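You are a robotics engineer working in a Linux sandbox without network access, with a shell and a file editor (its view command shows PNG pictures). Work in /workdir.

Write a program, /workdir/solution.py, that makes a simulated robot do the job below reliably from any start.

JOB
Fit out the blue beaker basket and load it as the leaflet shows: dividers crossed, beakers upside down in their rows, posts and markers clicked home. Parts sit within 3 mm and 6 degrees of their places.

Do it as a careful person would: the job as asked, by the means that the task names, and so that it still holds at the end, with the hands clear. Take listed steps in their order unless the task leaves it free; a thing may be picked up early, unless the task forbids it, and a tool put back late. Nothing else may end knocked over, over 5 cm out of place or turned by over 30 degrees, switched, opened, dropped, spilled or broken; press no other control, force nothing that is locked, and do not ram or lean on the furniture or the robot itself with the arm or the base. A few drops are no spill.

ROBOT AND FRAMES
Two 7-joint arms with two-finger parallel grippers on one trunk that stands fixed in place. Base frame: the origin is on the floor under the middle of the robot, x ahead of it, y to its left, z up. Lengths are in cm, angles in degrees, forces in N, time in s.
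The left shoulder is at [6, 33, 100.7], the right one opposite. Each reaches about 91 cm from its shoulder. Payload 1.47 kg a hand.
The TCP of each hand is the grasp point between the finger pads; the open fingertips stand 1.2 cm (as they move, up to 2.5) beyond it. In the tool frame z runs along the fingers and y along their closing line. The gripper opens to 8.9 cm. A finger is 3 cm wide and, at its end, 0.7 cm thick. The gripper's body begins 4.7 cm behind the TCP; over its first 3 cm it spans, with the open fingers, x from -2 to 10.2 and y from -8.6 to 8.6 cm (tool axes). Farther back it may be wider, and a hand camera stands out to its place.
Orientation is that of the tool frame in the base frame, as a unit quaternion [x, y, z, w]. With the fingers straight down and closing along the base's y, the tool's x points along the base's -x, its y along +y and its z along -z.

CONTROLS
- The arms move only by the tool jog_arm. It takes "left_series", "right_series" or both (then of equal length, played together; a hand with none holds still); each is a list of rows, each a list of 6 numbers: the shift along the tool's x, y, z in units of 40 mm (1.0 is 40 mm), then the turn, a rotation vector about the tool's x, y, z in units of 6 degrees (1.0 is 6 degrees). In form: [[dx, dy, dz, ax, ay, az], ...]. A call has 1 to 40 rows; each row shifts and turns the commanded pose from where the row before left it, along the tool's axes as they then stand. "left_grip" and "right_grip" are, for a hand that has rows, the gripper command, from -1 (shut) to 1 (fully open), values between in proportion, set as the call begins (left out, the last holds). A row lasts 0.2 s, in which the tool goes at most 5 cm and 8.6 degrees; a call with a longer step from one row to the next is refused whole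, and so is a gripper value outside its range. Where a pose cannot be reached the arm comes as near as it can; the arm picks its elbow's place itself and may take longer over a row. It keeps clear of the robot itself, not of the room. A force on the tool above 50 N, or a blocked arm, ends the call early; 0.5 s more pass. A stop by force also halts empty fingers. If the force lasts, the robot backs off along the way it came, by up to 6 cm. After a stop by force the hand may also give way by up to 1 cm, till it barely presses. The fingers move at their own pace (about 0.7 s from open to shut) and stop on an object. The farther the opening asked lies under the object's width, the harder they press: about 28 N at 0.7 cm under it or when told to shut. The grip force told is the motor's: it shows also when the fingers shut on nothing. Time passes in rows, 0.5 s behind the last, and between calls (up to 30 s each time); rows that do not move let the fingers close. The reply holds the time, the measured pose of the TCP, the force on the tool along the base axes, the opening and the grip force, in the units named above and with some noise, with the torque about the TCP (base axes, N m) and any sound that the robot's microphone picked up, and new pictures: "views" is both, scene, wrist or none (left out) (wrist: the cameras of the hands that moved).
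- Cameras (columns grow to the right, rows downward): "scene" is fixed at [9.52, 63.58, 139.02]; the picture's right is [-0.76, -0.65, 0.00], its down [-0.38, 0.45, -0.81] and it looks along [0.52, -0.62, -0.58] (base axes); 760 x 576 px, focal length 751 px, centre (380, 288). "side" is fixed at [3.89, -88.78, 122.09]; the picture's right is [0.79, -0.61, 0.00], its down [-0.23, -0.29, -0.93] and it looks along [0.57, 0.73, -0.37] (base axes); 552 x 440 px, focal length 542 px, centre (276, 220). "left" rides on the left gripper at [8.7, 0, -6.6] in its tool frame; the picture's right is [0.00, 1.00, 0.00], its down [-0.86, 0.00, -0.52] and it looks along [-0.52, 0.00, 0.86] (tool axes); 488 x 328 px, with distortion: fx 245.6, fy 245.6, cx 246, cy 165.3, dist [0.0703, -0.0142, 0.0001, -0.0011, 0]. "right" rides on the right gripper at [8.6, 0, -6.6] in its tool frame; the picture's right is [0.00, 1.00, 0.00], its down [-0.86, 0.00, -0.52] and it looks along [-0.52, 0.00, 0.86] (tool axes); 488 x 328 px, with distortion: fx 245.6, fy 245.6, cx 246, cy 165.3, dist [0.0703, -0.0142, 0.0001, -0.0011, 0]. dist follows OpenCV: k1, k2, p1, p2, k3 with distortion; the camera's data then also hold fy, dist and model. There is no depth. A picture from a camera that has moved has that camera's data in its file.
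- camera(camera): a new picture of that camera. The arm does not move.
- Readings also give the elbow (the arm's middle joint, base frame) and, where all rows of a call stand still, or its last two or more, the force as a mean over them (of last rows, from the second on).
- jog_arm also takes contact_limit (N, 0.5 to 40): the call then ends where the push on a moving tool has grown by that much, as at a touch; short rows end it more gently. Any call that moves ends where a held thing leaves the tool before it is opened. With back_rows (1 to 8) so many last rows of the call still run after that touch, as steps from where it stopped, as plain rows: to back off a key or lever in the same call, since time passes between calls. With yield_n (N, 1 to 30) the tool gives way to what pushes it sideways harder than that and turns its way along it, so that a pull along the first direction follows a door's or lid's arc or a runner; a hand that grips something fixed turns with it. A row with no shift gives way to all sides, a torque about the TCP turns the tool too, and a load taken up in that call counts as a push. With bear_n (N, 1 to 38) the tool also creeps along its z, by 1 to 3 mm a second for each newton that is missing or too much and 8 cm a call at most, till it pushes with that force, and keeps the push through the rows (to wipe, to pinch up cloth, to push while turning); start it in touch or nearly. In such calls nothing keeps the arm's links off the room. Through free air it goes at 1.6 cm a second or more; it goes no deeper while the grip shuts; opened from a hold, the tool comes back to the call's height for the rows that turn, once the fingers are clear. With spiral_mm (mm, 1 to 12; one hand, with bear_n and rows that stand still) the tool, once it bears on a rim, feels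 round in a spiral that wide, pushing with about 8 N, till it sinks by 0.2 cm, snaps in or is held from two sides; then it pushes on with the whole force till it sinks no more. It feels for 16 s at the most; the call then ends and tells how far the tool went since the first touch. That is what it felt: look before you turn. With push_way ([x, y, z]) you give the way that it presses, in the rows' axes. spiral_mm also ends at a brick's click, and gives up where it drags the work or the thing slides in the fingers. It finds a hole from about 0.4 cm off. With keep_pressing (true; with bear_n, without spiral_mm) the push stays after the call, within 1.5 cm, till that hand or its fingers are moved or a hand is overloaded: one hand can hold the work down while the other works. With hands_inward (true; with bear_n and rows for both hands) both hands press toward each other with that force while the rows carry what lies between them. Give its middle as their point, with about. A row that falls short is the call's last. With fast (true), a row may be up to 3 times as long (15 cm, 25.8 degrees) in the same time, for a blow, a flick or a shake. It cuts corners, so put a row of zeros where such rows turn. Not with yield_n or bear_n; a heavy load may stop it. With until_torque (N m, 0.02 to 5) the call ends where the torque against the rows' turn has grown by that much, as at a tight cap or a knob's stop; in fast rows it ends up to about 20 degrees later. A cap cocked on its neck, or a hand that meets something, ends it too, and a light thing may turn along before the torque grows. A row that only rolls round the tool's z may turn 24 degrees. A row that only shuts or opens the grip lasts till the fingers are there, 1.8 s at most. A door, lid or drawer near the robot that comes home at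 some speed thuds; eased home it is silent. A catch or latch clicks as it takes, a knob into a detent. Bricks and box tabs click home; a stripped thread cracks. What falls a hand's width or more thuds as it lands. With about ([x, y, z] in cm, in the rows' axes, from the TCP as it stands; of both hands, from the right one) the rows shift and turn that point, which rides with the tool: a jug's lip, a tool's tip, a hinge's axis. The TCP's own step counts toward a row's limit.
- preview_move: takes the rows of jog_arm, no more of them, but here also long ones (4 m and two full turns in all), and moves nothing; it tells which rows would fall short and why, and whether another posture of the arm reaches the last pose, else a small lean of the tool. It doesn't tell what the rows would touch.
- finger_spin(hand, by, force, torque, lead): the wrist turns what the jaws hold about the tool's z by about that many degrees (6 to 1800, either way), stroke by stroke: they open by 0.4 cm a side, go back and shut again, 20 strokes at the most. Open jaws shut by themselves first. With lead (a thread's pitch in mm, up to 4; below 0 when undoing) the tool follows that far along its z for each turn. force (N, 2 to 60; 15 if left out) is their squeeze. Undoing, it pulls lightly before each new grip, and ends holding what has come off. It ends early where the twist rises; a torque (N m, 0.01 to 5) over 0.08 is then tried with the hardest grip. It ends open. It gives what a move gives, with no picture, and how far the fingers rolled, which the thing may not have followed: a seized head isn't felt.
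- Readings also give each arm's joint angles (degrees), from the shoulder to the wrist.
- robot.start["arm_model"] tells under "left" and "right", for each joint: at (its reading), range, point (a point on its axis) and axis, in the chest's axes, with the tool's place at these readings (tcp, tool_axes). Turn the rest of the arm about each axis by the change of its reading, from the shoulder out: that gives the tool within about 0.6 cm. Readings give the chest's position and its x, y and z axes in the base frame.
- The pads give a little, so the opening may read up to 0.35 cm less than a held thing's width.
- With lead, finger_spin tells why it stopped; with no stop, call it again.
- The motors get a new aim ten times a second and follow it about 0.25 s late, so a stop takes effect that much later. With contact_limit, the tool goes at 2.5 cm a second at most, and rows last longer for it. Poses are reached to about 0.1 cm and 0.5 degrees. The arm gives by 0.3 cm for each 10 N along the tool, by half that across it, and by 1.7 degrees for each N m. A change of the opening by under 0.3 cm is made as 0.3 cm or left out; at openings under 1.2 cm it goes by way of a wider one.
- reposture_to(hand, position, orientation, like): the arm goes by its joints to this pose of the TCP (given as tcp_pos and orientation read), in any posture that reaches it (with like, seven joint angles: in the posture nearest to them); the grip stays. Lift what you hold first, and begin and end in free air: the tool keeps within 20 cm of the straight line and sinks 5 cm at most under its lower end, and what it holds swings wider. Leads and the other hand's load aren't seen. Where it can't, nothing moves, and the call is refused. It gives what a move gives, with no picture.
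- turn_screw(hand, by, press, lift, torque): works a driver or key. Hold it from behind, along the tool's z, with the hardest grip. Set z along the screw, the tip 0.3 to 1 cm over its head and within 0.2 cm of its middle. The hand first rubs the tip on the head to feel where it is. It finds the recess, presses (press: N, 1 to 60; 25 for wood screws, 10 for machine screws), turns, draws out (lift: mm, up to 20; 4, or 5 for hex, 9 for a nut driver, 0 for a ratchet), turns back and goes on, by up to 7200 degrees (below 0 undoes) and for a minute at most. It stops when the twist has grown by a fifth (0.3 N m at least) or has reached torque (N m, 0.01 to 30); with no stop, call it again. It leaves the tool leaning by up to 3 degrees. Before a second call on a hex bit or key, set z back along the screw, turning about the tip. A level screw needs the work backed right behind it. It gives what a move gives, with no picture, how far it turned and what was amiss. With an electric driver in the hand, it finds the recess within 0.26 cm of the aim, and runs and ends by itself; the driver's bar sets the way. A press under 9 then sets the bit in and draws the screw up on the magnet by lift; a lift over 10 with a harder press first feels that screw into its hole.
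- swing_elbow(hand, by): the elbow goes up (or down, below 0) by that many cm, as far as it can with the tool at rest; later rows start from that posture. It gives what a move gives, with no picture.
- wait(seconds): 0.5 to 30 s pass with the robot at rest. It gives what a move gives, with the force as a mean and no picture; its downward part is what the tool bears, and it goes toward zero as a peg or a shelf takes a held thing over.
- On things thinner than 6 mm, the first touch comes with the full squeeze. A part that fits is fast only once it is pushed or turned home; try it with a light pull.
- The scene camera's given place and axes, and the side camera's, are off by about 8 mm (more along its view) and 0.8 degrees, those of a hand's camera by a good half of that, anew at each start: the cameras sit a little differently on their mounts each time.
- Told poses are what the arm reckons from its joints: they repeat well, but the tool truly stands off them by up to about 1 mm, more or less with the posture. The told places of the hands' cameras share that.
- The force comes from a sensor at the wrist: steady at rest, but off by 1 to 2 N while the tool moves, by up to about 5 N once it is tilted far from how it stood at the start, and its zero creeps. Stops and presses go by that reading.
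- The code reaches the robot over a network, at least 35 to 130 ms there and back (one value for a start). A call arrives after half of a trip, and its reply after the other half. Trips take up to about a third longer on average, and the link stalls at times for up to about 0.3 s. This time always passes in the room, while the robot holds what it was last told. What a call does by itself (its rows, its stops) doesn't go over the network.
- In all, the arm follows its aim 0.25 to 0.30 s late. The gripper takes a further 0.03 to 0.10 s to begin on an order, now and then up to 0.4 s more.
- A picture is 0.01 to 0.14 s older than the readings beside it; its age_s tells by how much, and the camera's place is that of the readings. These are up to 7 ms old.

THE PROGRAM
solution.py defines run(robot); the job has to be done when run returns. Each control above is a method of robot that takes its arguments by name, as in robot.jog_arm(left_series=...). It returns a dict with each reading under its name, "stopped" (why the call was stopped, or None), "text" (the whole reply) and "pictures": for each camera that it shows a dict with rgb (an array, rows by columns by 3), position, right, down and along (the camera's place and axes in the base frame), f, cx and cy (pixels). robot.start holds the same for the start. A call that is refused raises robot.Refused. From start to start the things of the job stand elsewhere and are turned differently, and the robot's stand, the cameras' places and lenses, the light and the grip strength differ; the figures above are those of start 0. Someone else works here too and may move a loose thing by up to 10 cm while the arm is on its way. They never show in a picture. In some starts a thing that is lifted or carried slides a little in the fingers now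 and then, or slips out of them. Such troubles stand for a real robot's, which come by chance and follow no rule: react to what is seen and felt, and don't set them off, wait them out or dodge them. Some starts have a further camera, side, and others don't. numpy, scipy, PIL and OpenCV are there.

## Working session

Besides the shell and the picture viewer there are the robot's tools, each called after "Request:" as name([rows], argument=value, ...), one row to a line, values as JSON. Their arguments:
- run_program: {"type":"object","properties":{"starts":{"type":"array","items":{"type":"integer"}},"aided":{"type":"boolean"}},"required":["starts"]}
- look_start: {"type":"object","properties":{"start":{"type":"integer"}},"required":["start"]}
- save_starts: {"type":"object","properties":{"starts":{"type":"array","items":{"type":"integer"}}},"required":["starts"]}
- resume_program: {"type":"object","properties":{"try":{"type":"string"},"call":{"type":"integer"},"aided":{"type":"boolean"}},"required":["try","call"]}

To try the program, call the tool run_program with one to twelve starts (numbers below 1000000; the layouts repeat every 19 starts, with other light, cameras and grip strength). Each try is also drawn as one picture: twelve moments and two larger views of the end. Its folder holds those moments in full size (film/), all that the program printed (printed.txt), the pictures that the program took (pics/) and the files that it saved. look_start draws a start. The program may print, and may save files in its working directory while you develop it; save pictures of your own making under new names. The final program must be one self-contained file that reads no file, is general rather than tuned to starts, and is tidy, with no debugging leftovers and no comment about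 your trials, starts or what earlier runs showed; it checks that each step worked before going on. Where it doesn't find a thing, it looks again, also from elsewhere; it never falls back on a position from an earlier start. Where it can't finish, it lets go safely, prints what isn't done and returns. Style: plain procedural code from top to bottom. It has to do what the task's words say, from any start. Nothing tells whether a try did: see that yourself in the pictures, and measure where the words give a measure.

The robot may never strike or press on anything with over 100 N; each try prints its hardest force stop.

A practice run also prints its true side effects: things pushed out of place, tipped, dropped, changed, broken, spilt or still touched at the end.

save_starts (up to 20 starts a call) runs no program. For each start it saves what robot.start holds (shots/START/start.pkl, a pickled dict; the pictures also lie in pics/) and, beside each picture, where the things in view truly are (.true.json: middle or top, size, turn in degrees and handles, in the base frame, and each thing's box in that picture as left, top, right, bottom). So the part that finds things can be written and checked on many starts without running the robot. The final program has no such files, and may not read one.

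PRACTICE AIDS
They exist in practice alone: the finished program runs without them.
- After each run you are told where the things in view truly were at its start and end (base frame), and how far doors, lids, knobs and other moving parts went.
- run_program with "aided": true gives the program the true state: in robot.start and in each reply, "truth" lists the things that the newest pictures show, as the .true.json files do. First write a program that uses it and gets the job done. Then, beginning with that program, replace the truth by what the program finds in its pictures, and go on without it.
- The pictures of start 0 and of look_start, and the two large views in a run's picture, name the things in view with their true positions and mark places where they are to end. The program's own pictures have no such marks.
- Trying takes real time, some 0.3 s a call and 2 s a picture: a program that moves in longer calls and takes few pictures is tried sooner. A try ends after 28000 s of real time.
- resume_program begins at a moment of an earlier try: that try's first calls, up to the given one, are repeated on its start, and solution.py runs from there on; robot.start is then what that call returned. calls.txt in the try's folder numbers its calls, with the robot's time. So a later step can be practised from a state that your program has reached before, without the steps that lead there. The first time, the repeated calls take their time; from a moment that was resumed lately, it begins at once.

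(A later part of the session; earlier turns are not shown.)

View /workdir/v/m1.png

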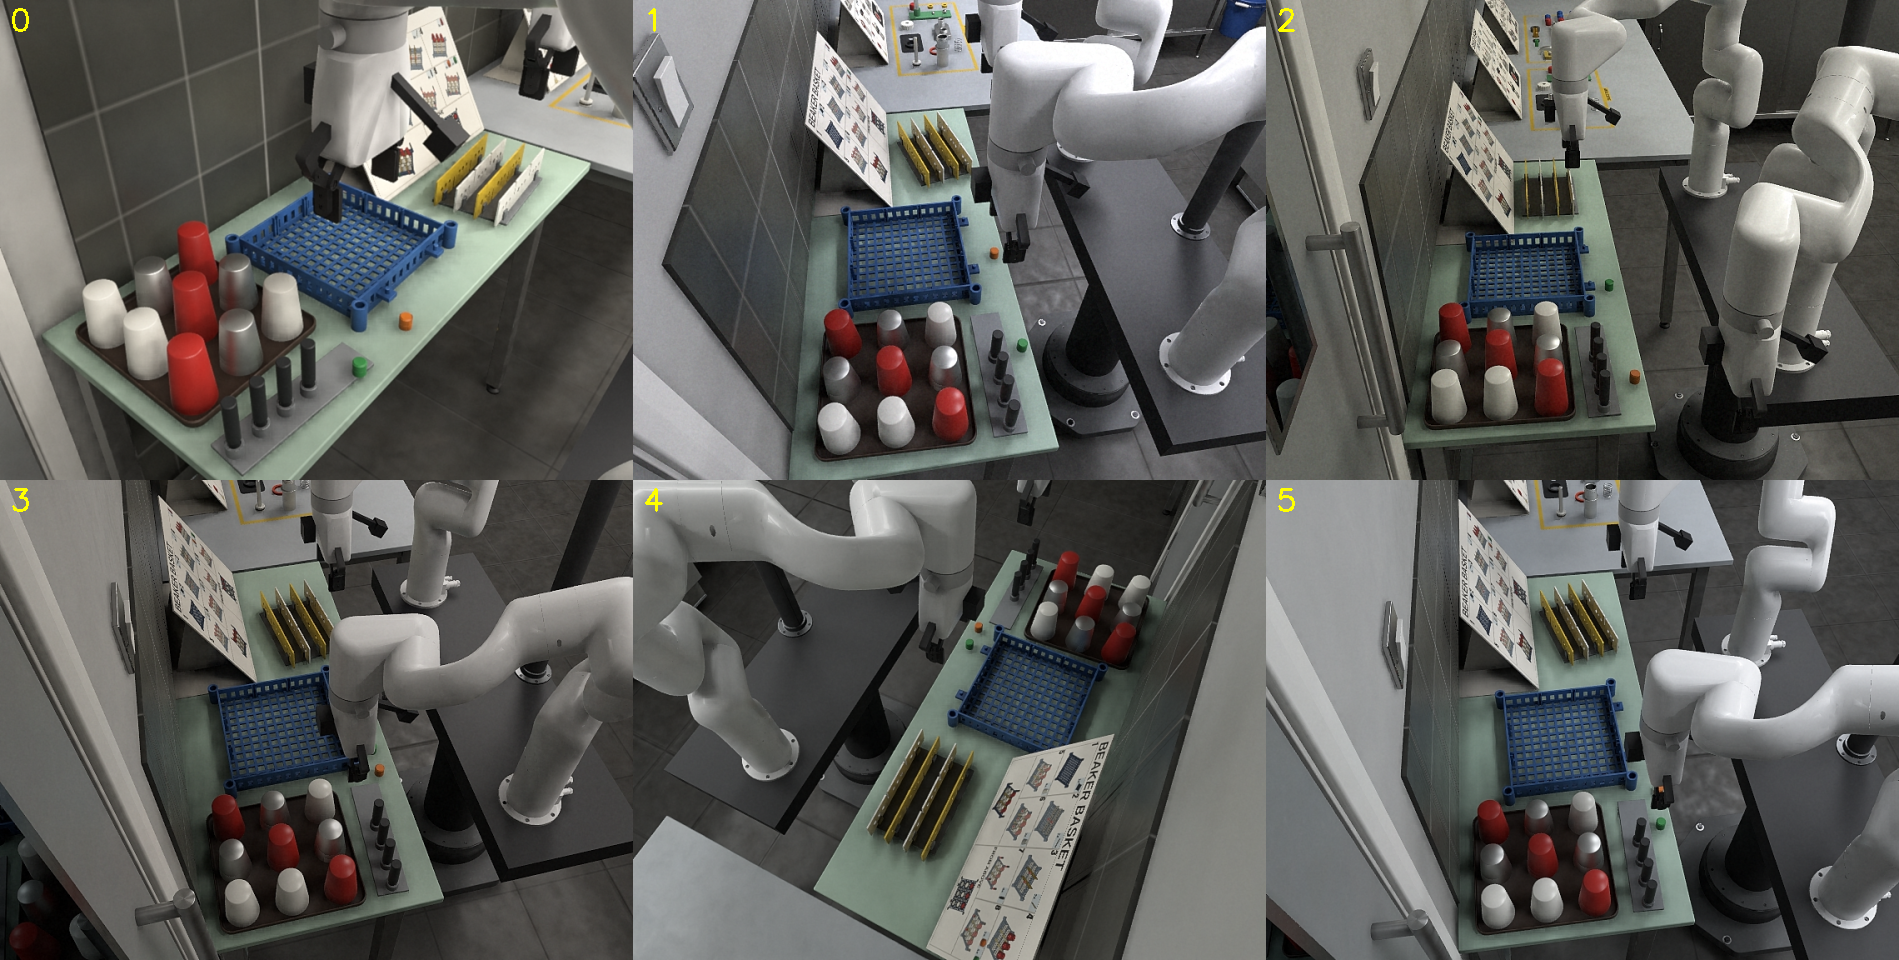

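View /workdir/v/m2.png

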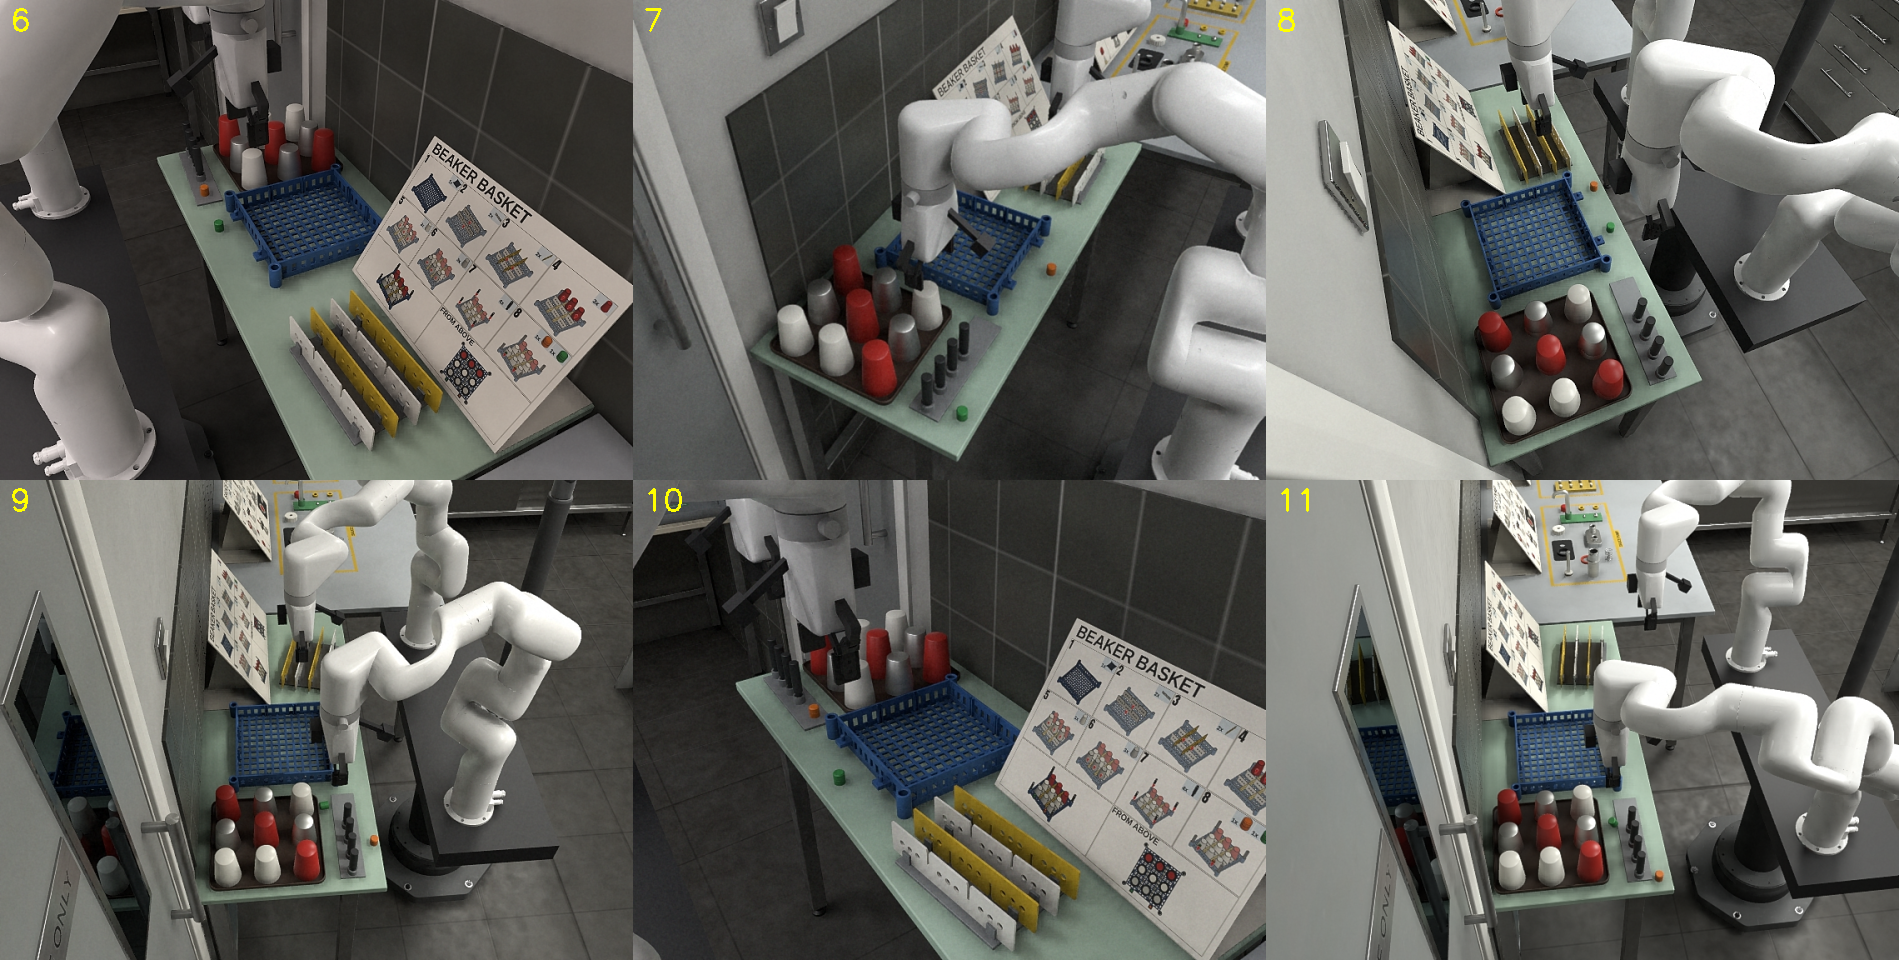

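View /workdir/v/m3.png

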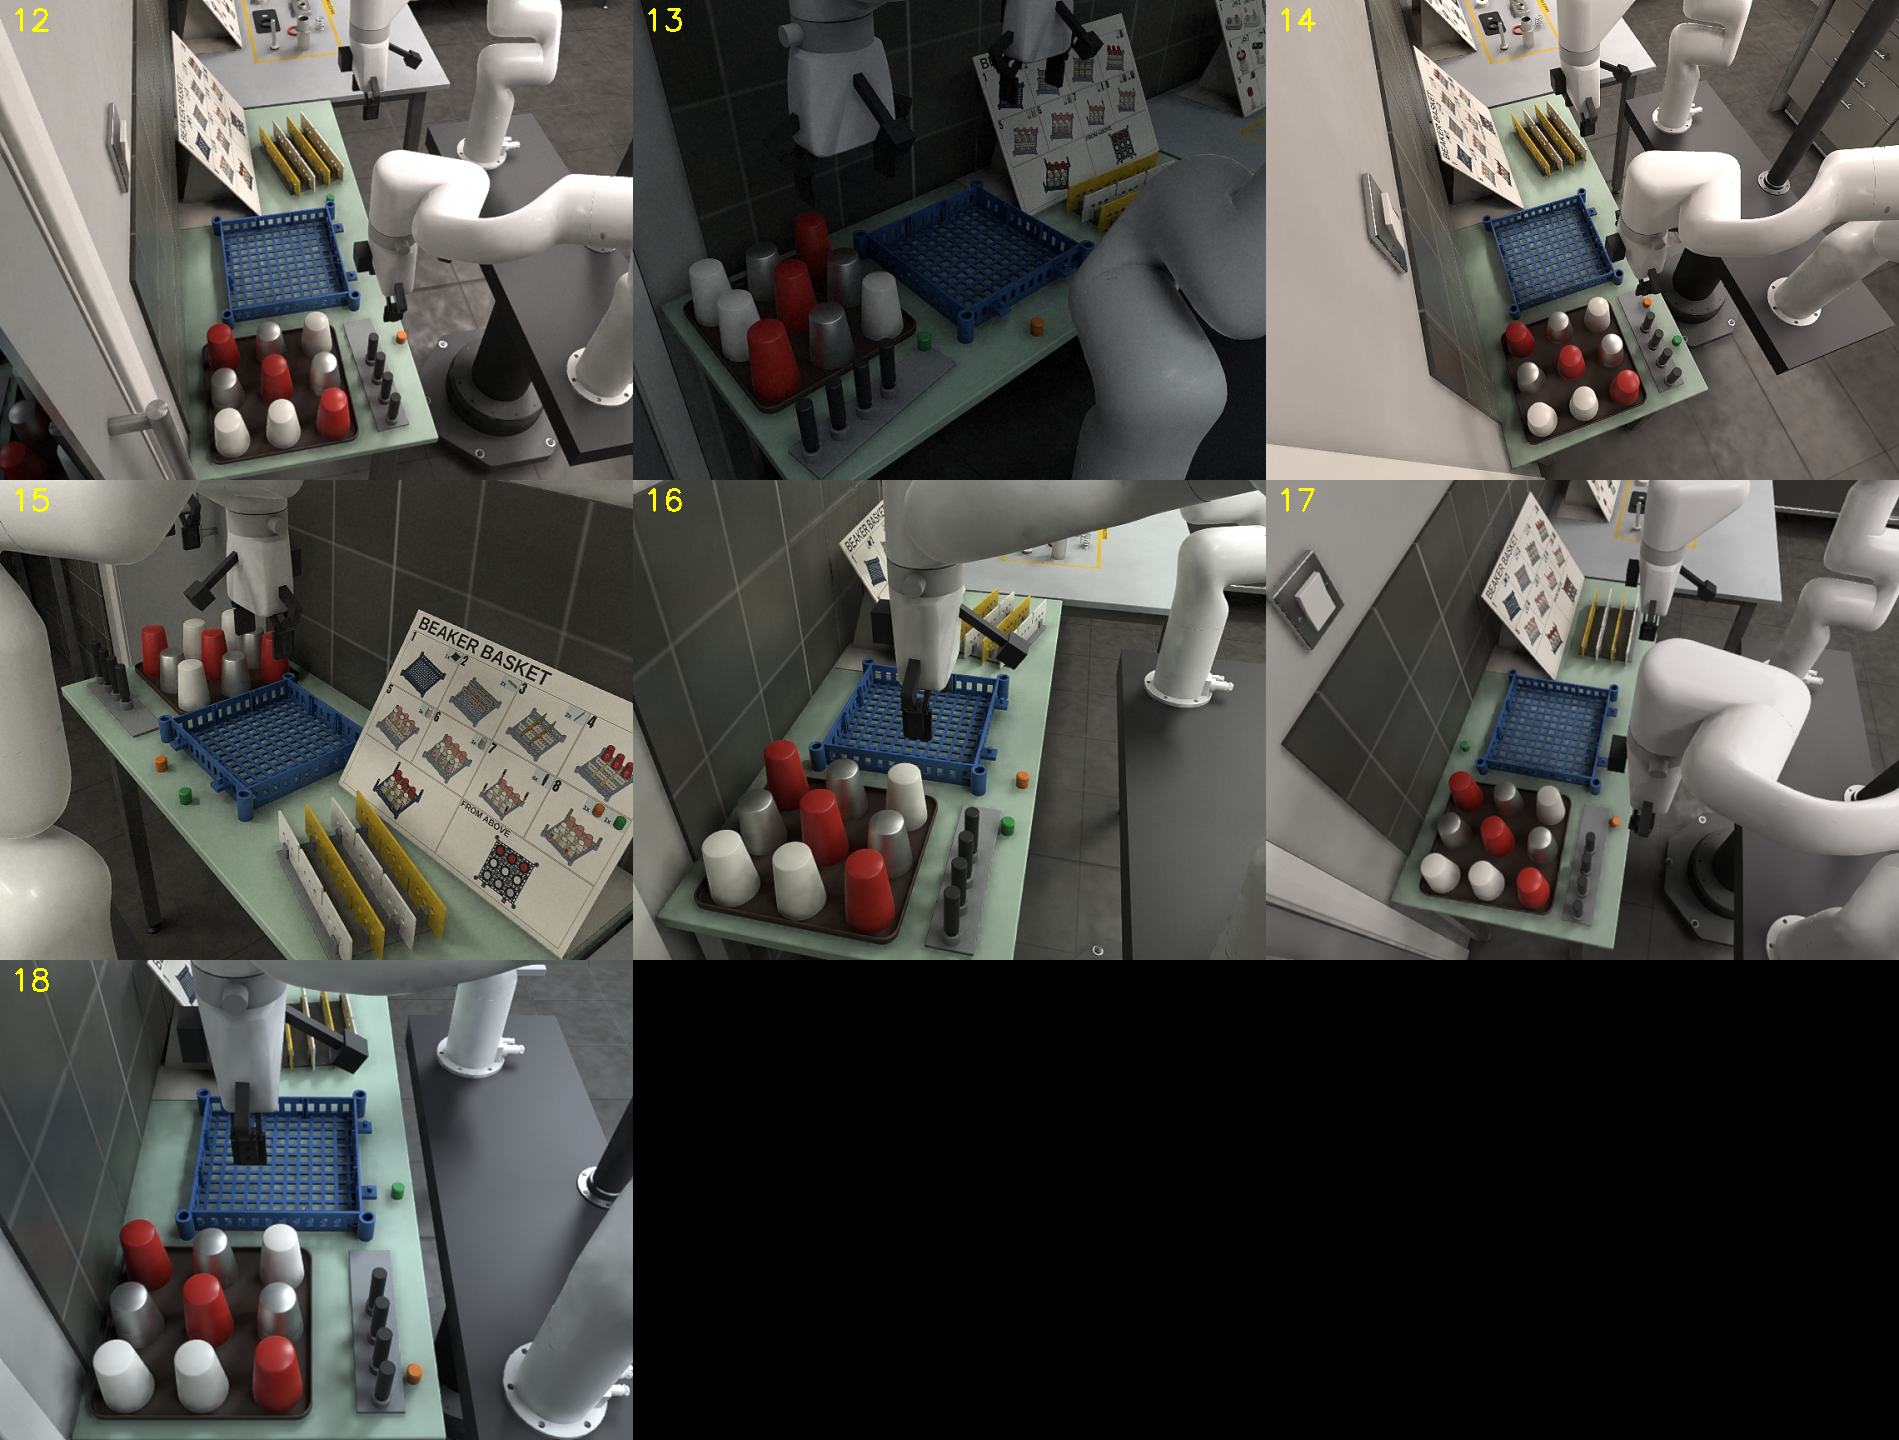

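Request:
look_start(start=17)

```text
clock: 0.0
left_tcp_pos: [40.28, 22.71, 108.61]
left_orientation: [0.001, 1.0, 0.0, 0.001]
left_ft_force: [0.0, 0.0, 0.0]
left_wrist_torque: [0.0, 0.0, 0.0]
left_width: 8.88
left_grasp_force: 0.0
left_joint angles: [36.2, -24.3, -15.2, 120.1, -6.3, 83.5, -157.1]
left_elbow: [0.8, 38.51, 129.51]
right_tcp_pos: [43.2, -16.66, 104.47]
right_orientation: [0.0, 1.0, 0.0, 0.001]
right_ft_force: [0.0, 0.0, 0.0]
right_wrist_torque: [0.0, 0.0, 0.0]
right_width: 8.88
right_grasp_force: 0.1
right_joint angles: [85.1, -24.9, -50.9, 118.3, -19.5, 78.7, -139.0]
right_elbow: [9.3, -42.6, 128.7]
chest position: [0.0, 0.0, 100.69]
chest axes: [[1.0, 0.0004, 0.0], [-0.0004, 1.0, 0.0], [0.0, 0.0, 1.0]]
pictures: runs/002_start17/pics/000_scene.png, runs/002_start17/pics/000_right.png, runs/002_start17/pics/000_left.png, runs/002_start17/pics/000_side.png
```

```bash
cd /workdir; python3 -c "
import json,glob,pickle
import numpy as np
for i in range(19):
    s=pickle.load(open(f'shots/{i}/start.pkl','rb'))
    print(i,s['left_tcp_pos'],s['left_orientation'],s['right_tcp_pos'],s['right_orientation'],s['chest position'],list(s['pictures']), s['arm_model']['left']['point'][0], s['left_width'])
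    print('    ',s['left_joint angles'],s['right_joint angles'])
    d={}
    for f in glob.glob(f'shots/{i}/pics/*.true.json'):
        for t in json.load(open(f))['things']:
            d[(t['name'],tuple(t['centre']))]=t
    b=[t for t in d.values() if t['name']=='beaker basket'][0]['centre']
    print('    ',[(t['name'][0],round(t['centre'][0]-b[0],1),round(t['centre'][1]-b[1],1)) for k,t in sorted(d.items()) if t['name'].endswith('beaker')])
    for c in ('left','right'):
        p=s['pictures'][c]; print('    ',c,p['f'],p['cx'],p['cy'],p['dist'],p['rgb'].shape)
"
```

```text
0 [41.81, 19.59, 106.27] [0.001, 1.0, 0.0, -0.002] [36.57, -14.09, 108.97] [0.0, 1.0, 0.001, 0.001] [-0.0, -0.0, 100.71] ['scene', 'right', 'left', 'side'] [6.0, 33.0, 0.0] 8.88
     [38.3, -19.4, -15.0, 119.9, -4.9, 79.0, -155.0] [59.1, -25.1, -21.2, 119.2, -8.9, 84.3, -139.4]
     [('r', -4.1, 37.5), ('r', 5.1, 29.0), ('r', 14.2, 20.4), ('s', -4.1, 29.0), ('s', 5.0, 20.5), ('s', 14.3, 28.9), ('w', -4.2, 20.5), ('w', 5.1, 37.5), ('w', 14.3, 37.4)]
     left 245.6 246.0 165.3 [ 0.0703 -0.0142  0.0001 -0.0011  0.    ] (328, 488, 3)
     right 245.6 246.0 165.3 [ 0.0703 -0.0142  0.0001 -0.0011  0.    ] (328, 488, 3)
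1 [41.47, 20.56, 102.95] [-0.001, 1.0, 0.0, 0.0] [36.97, -12.84, 108.93] [0.001, 1.0, 0.0, -0.001] [0.01, -0.01, 100.7] ['scene', 'right', 'left', 'side'] [6.0, 33.0, 0.0] 8.89
     [38.2, -20.8, -16.1, 126.5, -5.9, 73.7, -155.2] [60.0, -22.8, -21.4, 117.5, -8.1, 84.0, -138.9]
     [('r', -4.2, 37.6), ('r', 4.8, 28.9), ('r', 13.7, 20.1), ('s', -4.4, 29.1), ('s', 4.5, 20.4), ('s', 14.0, 28.6), ('w', -4.7, 20.6), ('w', 5.0, 37.4), ('w', 14.2, 37.1)]
     left 245.6 246.0 165.3 [ 0.0703 -0.0142  0.0001 -0.0011  0.    ] (328, 488, 3)
     right 245.6 246.0 165.3 [ 0.0703 -0.0142  0.0001 -0.0011  0.    ] (328, 488, 3)
2 [29.0, 65.75, 98.87] [0.0, 1.0, 0.0, 0.0] [45.99, -5.09, 100.87] [0.0, 1.0, 0.0, 0.0] [-0.01, -0.01, 100.7] ['scene', 'right', 'left', 'side'] [6.0, 33.0, 0.0] 8.88
     [-45.0, -14.2, -9.1, 128.0, -2.4, 66.1, 127.2] [29.7, 2.1, 5.2, 107.6, -0.2, 70.3, -145.0]
     [('r', -3.4, 38.0), ('r', 5.8, 29.5), ('r', 15.0, 21.0), ('s', -3.4, 29.5), ('s', 5.8, 21.0), ('s', 15.0, 29.5), ('w', -3.4, 21.0), ('w', 5.8, 38.0), ('w', 15.0, 38.0)]
     left 245.6 246.0 165.3 [ 0.0703 -0.0142  0.0001 -0.0011  0.    ] (328, 488, 3)
     right 245.6 246.0 165.3 [ 0.0703 -0.0142  0.0001 -0.0011  0.    ] (328, 488, 3)
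3 [44.2, 30.01, 98.88] [-0.001, 1.0, 0.0, 0.0] [38.21, -8.6, 106.39] [0.0, 1.0, 0.0, 0.0] [-0.01, 0.01, 100.71] ['scene', 'right', 'left', 'side'] [6.0, 33.0, 0.0] 8.88
     [51.2, -23.7, -41.0, 130.5, -16.5, 68.7, -161.1] [45.6, -14.7, -7.4, 116.2, -1.9, 78.4, -141.1]
     [('r', -3.4, 38.0), ('r', 5.8, 29.5), ('r', 15.0, 21.0), ('s', -3.4, 29.5), ('s', 5.8, 21.0), ('s', 15.0, 29.5), ('w', -3.4, 21.0), ('w', 5.8, 38.0), ('w', 15.0, 38.0)]
     left 245.6 246.0 165.3 [ 0.0703 -0.0142  0.0001 -0.0011  0.    ] (328, 488, 3)
     right 245.6 246.0 165.3 [ 0.0703 -0.0142  0.0001 -0.0011  0.    ] (328, 488, 3)
4 [39.08, 30.19, 105.27] [0.0, 1.0, 0.0, 0.0] [38.24, -8.3, 106.73] [0.0, 1.0, 0.001, 0.0] [-0.01, -0.01, 100.71] ['scene', 'right', 'left', 'side'] [6.0, 33.0, 0.0] 8.88
     [78.1, -52.9, -47.1, 126.9, -35.9, 94.1, -137.8] [45.8, -14.4, -7.3, 115.4, -1.8, 78.8, -140.9]
     [('r', -4.2, 37.3), ('r', 5.3, 29.2), ('r', 14.8, 21.1), ('s', -3.9, 28.8), ('s', 5.7, 20.7), ('s', 14.5, 29.6), ('w', -3.5, 20.3), ('w', 4.9, 37.7), ('w', 14.1, 38.1)]
     left 245.6 246.0 165.3 [ 0.0703 -0.0142  0.0001 -0.0011  0.    ] (328, 488, 3)
     right 245.6 246.0 165.3 [ 0.0703 -0.0142  0.0001 -0.0011  0.    ] (328, 488, 3)
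5 [42.53, 18.27, 101.48] [0.0, 1.0, 0.0, 0.0] [39.28, -24.46, 108.33] [0.0, 1.0, 0.001, 0.0] [0.01, 0.01, 100.7] ['scene', 'right', 'left', 'side'] [6.0, 33.0, 0.0] 8.89
     [38.8, -16.7, -14.9, 125.6, -4.5, 70.6, -154.0] [75.9, -40.2, -42.1, 121.3, -25.6, 90.7, -139.0]
     [('r', -1.8, 37.4), ('r', 7.4, 29.0), ('r', 16.7, 20.5), ('s', -1.8, 28.9), ('s', 7.5, 20.5), ('s', 16.6, 29.0), ('w', -1.7, 20.4), ('w', 7.4, 37.5), ('w', 16.6, 37.5)]
     left 245.6 246.0 165.3 [ 0.0703 -0.0142  0.0001 -0.0011  0.    ] (328, 488, 3)
     right 245.6 246.0 165.3 [ 0.0703 -0.0142  0.0001 -0.0011  0.    ] (328, 488, 3)
6 [41.05, 21.32, 109.14] [0.0, 1.0, 0.0, 0.0] [38.24, -8.46, 106.48] [0.0, 1.0, 0.0, 0.0] [0.0, -0.01, 100.71] ['scene', 'right', 'left', 'side'] [6.0, 33.0, 0.0] 8.88
     [67.6, -28.1, -37.3, 116.7, -16.6, 86.5, -145.3] [45.6, -14.5, -7.2, 115.9, -1.9, 78.5, -141.0]
     [('r', -4.6, 37.1), ('r', 4.6, 28.6), ('r', 13.8, 20.1), ('s', -4.6, 28.6), ('s', 4.6, 20.1), ('s', 13.8, 28.6), ('w', -4.6, 20.1), ('w', 4.6, 37.1), ('w', 13.8, 37.1)]
     left 245.6 246.0 165.3 [ 0.0703 -0.0142  0.0001 -0.0011  0.    ] (328, 488, 3)
     right 245.6 246.0 165.3 [ 0.0703 -0.0142  0.0001 -0.0011  0.    ] (328, 488, 3)
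7 [53.67, 33.7, 98.93] [0.0, 1.0, 0.0, 0.001] [49.12, -11.82, 101.49] [0.001, 1.0, 0.001, 0.0] [-0.0, 0.01, 100.71] ['scene', 'right', 'left', 'side'] [6.0, 33.0, 0.0] 8.88
     [-98.7, -28.0, 85.2, 111.2, 29.3, 73.6, 156.9] [21.3, 0.5, 4.8, 108.5, 0.0, 71.0, -153.8]
     [('r', -2.7, 38.3), ('r', 6.6, 29.9), ('r', 15.8, 21.5), ('s', -2.6, 29.8), ('s', 6.6, 21.4), ('s', 15.8, 30.0), ('w', -2.6, 21.3), ('w', 6.5, 38.4), ('w', 15.7, 38.5)]
     left 245.6 246.0 165.3 [ 0.0703 -0.0142  0.0001 -0.0011  0.    ] (328, 488, 3)
     right 245.6 246.0 165.3 [ 0.0703 -0.0142  0.0001 -0.0011  0.    ] (328, 488, 3)
8 [38.29, 25.95, 107.59] [-0.001, 1.0, 0.001, 0.001] [45.8, -6.21, 102.48] [-0.001, 1.0, -0.001, 0.0] [0.01, 0.01, 100.7] ['scene', 'right', 'left', 'side'] [6.0, 33.0, 0.0] 8.9
     [81.8, -48.7, -44.1, 123.7, -31.8, 94.7, -133.7] [-3.4, 0.4, 37.5, 107.0, -0.3, 72.8, -145.9]
     [('r', -3.2, 37.9), ('r', 6.0, 29.4), ('r', 15.2, 20.9), ('s', -3.2, 29.4), ('s', 6.0, 20.9), ('s', 15.2, 29.4), ('w', -3.2, 20.9), ('w', 6.0, 37.9), ('w', 15.2, 37.9)]
     left 245.6 246.0 165.3 [ 0.0703 -0.0142  0.0001 -0.0011  0.    ] (328, 488, 3)
     right 245.6 246.0 165.3 [ 0.0703 -0.0142  0.0001 -0.0011  0.    ] (328, 488, 3)
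9 [41.62, 42.63, 107.65] [0.0, 1.0, 0.0, 0.0] [46.27, 0.21, 102.28] [0.0, 1.0, 0.0, 0.0] [-0.02, 0.0, 100.68] ['scene', 'right', 'left', 'side'] [6.0, 33.0, 0.0] 8.88
     [-38.8, -22.7, 19.0, 119.9, 7.3, 81.8, 157.8] [29.3, 8.7, 11.1, 97.4, -1.7, 74.1, -139.3]
     [('r', -3.4, 38.0), ('r', 5.8, 29.5), ('r', 15.0, 21.0), ('s', -3.4, 29.5), ('s', 5.8, 21.0), ('s', 15.0, 29.5), ('w', -3.4, 21.0), ('w', 5.8, 38.0), ('w', 15.0, 38.0)]
     left 245.6 246.0 165.3 [ 0.0703 -0.0142  0.0001 -0.0011  0.    ] (328, 488, 3)
     right 245.6 246.0 165.3 [ 0.0703 -0.0142  0.0001 -0.0011  0.    ] (328, 488, 3)
10 [43.17, 29.89, 103.31] [0.0, 1.0, 0.0, -0.001] [38.65, -5.7, 106.13] [-0.002, 1.0, -0.001, 0.001] [0.01, -0.0, 100.71] ['scene', 'right', 'left', 'side'] [6.0, 33.0, 0.0] 8.87
     [54.6, -28.4, -40.5, 125.7, -18.5, 77.4, -158.1] [36.2, -10.5, 3.4, 112.6, 0.6, 77.8, -140.7]
     [('r', -3.4, 38.0), ('r', 5.8, 29.5), ('r', 15.0, 21.0), ('s', -3.4, 29.5), ('s', 5.8, 21.0), ('s', 15.0, 29.5), ('w', -3.4, 21.0), ('w', 5.8, 38.0), ('w', 15.0, 38.0)]
     left 245.6 246.0 165.3 [ 0.0703 -0.0142  0.0001 -0.0011  0.    ] (328, 488, 3)
     right 245.6 246.0 165.3 [ 0.0703 -0.0142  0.0001 -0.0011  0.    ] (328, 488, 3)
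11 [58.68, 27.27, 100.69] [-0.002, 1.0, 0.0, 0.0] [42.66, -17.97, 106.29] [0.0, 1.0, 0.0, 0.001] [0.0, -0.01, 100.71] ['scene', 'right', 'left', 'side'] [6.0, 33.0, 0.0] 8.88
     [123.0, -34.4, -97.8, 95.7, -34.5, 80.9, -150.1] [83.2, -27.2, -48.6, 117.0, -20.3, 82.3, -139.2]
     [('r', -2.8, 37.1), ('r', 6.3, 28.5), ('r', 15.5, 20.0), ('s', -2.9, 28.6), ('s', 6.3, 20.0), ('s', 15.5, 28.5), ('w', -2.9, 20.1), ('w', 6.4, 37.0), ('w', 15.6, 37.0)]
     left 245.6 246.0 165.3 [ 0.0703 -0.0142  0.0001 -0.0011  0.    ] (328, 488, 3)
     right 245.6 246.0 165.3 [ 0.0703 -0.0142  0.0001 -0.0011  0.    ] (328, 488, 3)
12 [48.02, 23.39, 99.72] [-0.001, 1.0, 0.0, 0.001] [41.58, -20.37, 105.4] [0.001, 1.0, 0.001, 0.001] [0.02, 0.01, 100.71] ['scene', 'right', 'left', 'side'] [6.0, 33.0, 0.0] 8.88
     [91.8, -27.9, -67.7, 119.8, -26.9, 73.3, -145.0] [80.2, -32.5, -46.9, 121.5, -23.3, 82.6, -138.6]
     [('r', -3.4, 38.0), ('r', 5.8, 29.5), ('r', 15.0, 21.0), ('s', -3.4, 29.5), ('s', 5.8, 21.0), ('s', 15.0, 29.5), ('w', -3.4, 21.0), ('w', 5.8, 38.0), ('w', 15.0, 38.0)]
     left 245.6 246.0 165.3 [ 0.0703 -0.0142  0.0001 -0.0011  0.    ] (328, 488, 3)
     right 245.6 246.0 165.3 [ 0.0703 -0.0142  0.0001 -0.0011  0.    ] (328, 488, 3)
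13 [42.48, 37.73, 104.15] [-0.001, 1.0, 0.0, 0.002] [49.86, 0.99, 103.09] [0.001, 1.0, 0.0, 0.0] [0.0, 0.0, 100.69] ['scene', 'right', 'left', 'side'] [6.0, 33.0, 0.0] 8.88
     [-54.9, -29.1, 38.0, 125.6, 17.9, 78.4, 155.9] [24.4, 15.8, 16.0, 87.2, -4.4, 77.7, -139.2]
     [('r', -3.4, 38.0), ('r', 5.8, 29.5), ('r', 15.0, 21.0), ('s', -3.4, 29.5), ('s', 5.8, 21.0), ('s', 15.0, 29.5), ('w', -3.4, 21.0), ('w', 5.8, 38.0), ('w', 15.0, 38.0)]
     left 245.6 246.0 165.3 [ 0.0703 -0.0142  0.0001 -0.0011  0.    ] (328, 488, 3)
     right 245.6 246.0 165.3 [ 0.0703 -0.0142  0.0001 -0.0011  0.    ] (328, 488, 3)
14 [46.5, 21.78, 99.66] [0.0, 1.0, 0.0, 0.0] [44.23, -13.64, 104.92] [0.0, 1.0, 0.0, 0.0] [-0.0, 0.01, 100.7] ['scene', 'right', 'left', 'side'] [6.0, 33.0, 0.0] 8.89
     [80.3, -21.1, -57.5, 122.6, -18.9, 70.2, -148.8] [55.7, -11.0, -26.1, 113.9, -5.0, 76.1, -148.8]
     [('r', -4.0, 37.9), ('r', 5.0, 29.2), ('r', 14.0, 20.5), ('s', -4.2, 29.4), ('s', 4.8, 20.7), ('s', 14.2, 29.0), ('w', -4.4, 20.9), ('w', 5.2, 37.7), ('w', 14.4, 37.5)]
     left 245.6 246.0 165.3 [ 0.0703 -0.0142  0.0001 -0.0011  0.    ] (328, 488, 3)
     right 245.6 246.0 165.3 [ 0.0703 -0.0142  0.0001 -0.0011  0.    ] (328, 488, 3)
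15 [52.74, 33.96, 104.35] [-0.001, 1.0, 0.0, 0.001] [46.09, -4.12, 100.25] [0.0, 1.0, 0.0, 0.0] [0.01, -0.01, 100.71] ['scene', 'right', 'left', 'side'] [6.0, 33.0, 0.0] 8.9
     [96.0, -35.4, -76.3, 104.9, -34.3, 85.5, -154.3] [23.4, 3.6, 12.8, 106.9, -0.8, 69.6, -143.6]
     [('r', -2.8, 38.0), ('r', 6.1, 29.2), ('r', 15.1, 20.5), ('s', -3.1, 29.5), ('s', 5.9, 20.7), ('s', 15.3, 29.0), ('w', -3.3, 21.0), ('w', 6.4, 37.7), ('w', 15.5, 37.5)]
     left 245.6 246.0 165.3 [ 0.0703 -0.0142  0.0001 -0.0011  0.    ] (328, 488, 3)
     right 245.6 246.0 165.3 [ 0.0703 -0.0142  0.0001 -0.0011  0.    ] (328, 488, 3)
16 [43.39, 16.11, 99.1] [0.0, 1.0, 0.0, 0.0] [57.49, -32.49, 100.94] [0.001, 1.0, 0.0, 0.0] [0.01, 0.0, 100.72] ['scene', 'right', 'left', 'side'] [6.0, 33.0, 0.0] 8.88
     [39.2, -12.5, -13.8, 125.8, -3.2, 66.4, -152.9] [112.5, -42.4, -87.4, 98.2, -42.5, 85.6, -149.9]
     [('r', -3.4, 38.0), ('r', 5.8, 29.5), ('r', 15.0, 21.0), ('s', -3.4, 29.5), ('s', 5.8, 21.0), ('s', 15.0, 29.5), ('w', -3.4, 21.0), ('w', 5.8, 38.0), ('w', 15.0, 38.0)]
     left 245.6 246.0 165.3 [ 0.0703 -0.0142  0.0001 -0.0011  0.    ] (328, 488, 3)
     right 245.6 246.0 165.3 [ 0.0703 -0.0142  0.0001 -0.0011  0.    ] (328, 488, 3)
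17 [40.28, 22.71, 108.61] [0.001, 1.0, 0.0, 0.001] [43.2, -16.66, 104.47] [0.0, 1.0, 0.0, 0.001] [0.0, 0.0, 100.69] ['scene', 'right', 'left', 'side'] [6.0, 33.0, 0.0] 8.88
     [36.2, -24.3, -15.2, 120.1, -6.3, 83.5, -157.1] [85.1, -24.9, -50.9, 118.3, -19.5, 78.7, -139.0]
     [('r', -4.7, 37.0), ('r', 4.8, 28.8), ('r', 14.2, 20.7), ('s', -4.4, 28.5), ('s', 5.1, 20.4), ('s', 14.0, 29.2), ('w', -4.1, 20.0), ('w', 4.5, 37.3), ('w', 13.7, 37.7)]
     left 245.6 246.0 165.3 [ 0.0703 -0.0142  0.0001 -0.0011  0.    ] (328, 488, 3)
     right 245.6 246.0 165.3 [ 0.0703 -0.0142  0.0001 -0.0011  0.    ] (328, 488, 3)
18 [42.11, 19.18, 107.1] [0.0, 1.0, 0.0, 0.0] [41.98, -19.51, 101.7] [0.0, 1.0, 0.0, 0.0] [-0.02, -0.0, 100.71] ['scene', 'right', 'left', 'side'] [6.0, 33.0, 0.0] 8.9
     [38.4, -18.6, -14.6, 118.1, -4.7, 80.0, -154.7] [80.6, -30.3, -49.3, 125.9, -23.2, 76.1, -138.7]
     [('r', -0.5, 37.1), ('r', 8.7, 28.6), ('r', 17.9, 20.1), ('s', -0.5, 28.6), ('s', 8.7, 20.1), ('s', 17.9, 28.6), ('w', -0.5, 20.1), ('w', 8.7, 37.1), ('w', 17.9, 37.1)]
     left 245.6 246.0 165.3 [ 0.0703 -0.0142  0.0001 -0.0011  0.    ] (328, 488, 3)
     right 245.6 246.0 165.3 [ 0.0703 -0.0142  0.0001 -0.0011  0.    ] (328, 488, 3)
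```

View /workdir/runs/002_start17/pics/000_scene.png

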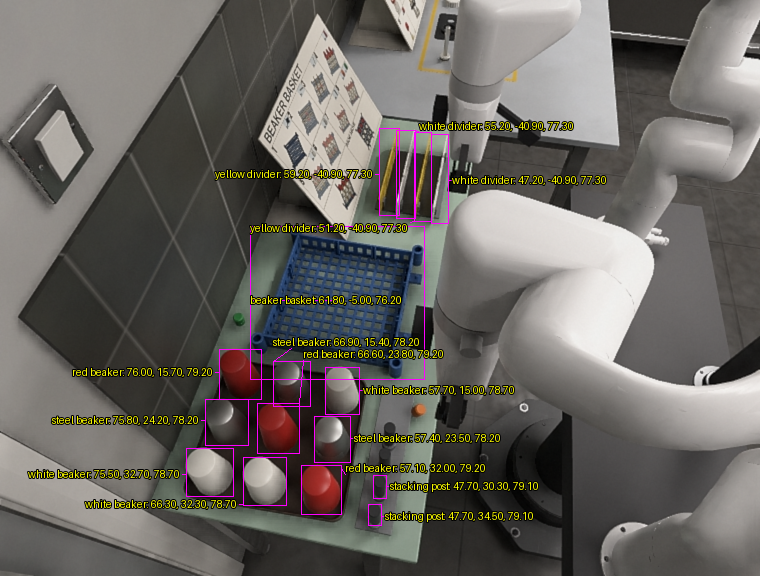

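```bash
cd /workdir; python3 -c "
import cv2, numpy as np, os
for c in ('left','right'):
    ims=[]
    for i in range(19):
        im=cv2.imread(f'shots/{i}/pics/000_{c}.png')
        cv2.putText(im,str(i),(10,30),0,1,(0,255,255),2)
        ims.append(im)
    while len(ims)%4: ims.append(np.zeros_like(ims[0]))
    cv2.imwrite(f'v/{c}.png',np.vstack([np.hstack(ims[k:k+4]) for k in range(0,len(ims),4)]))
"
```

```text
(no output)
```

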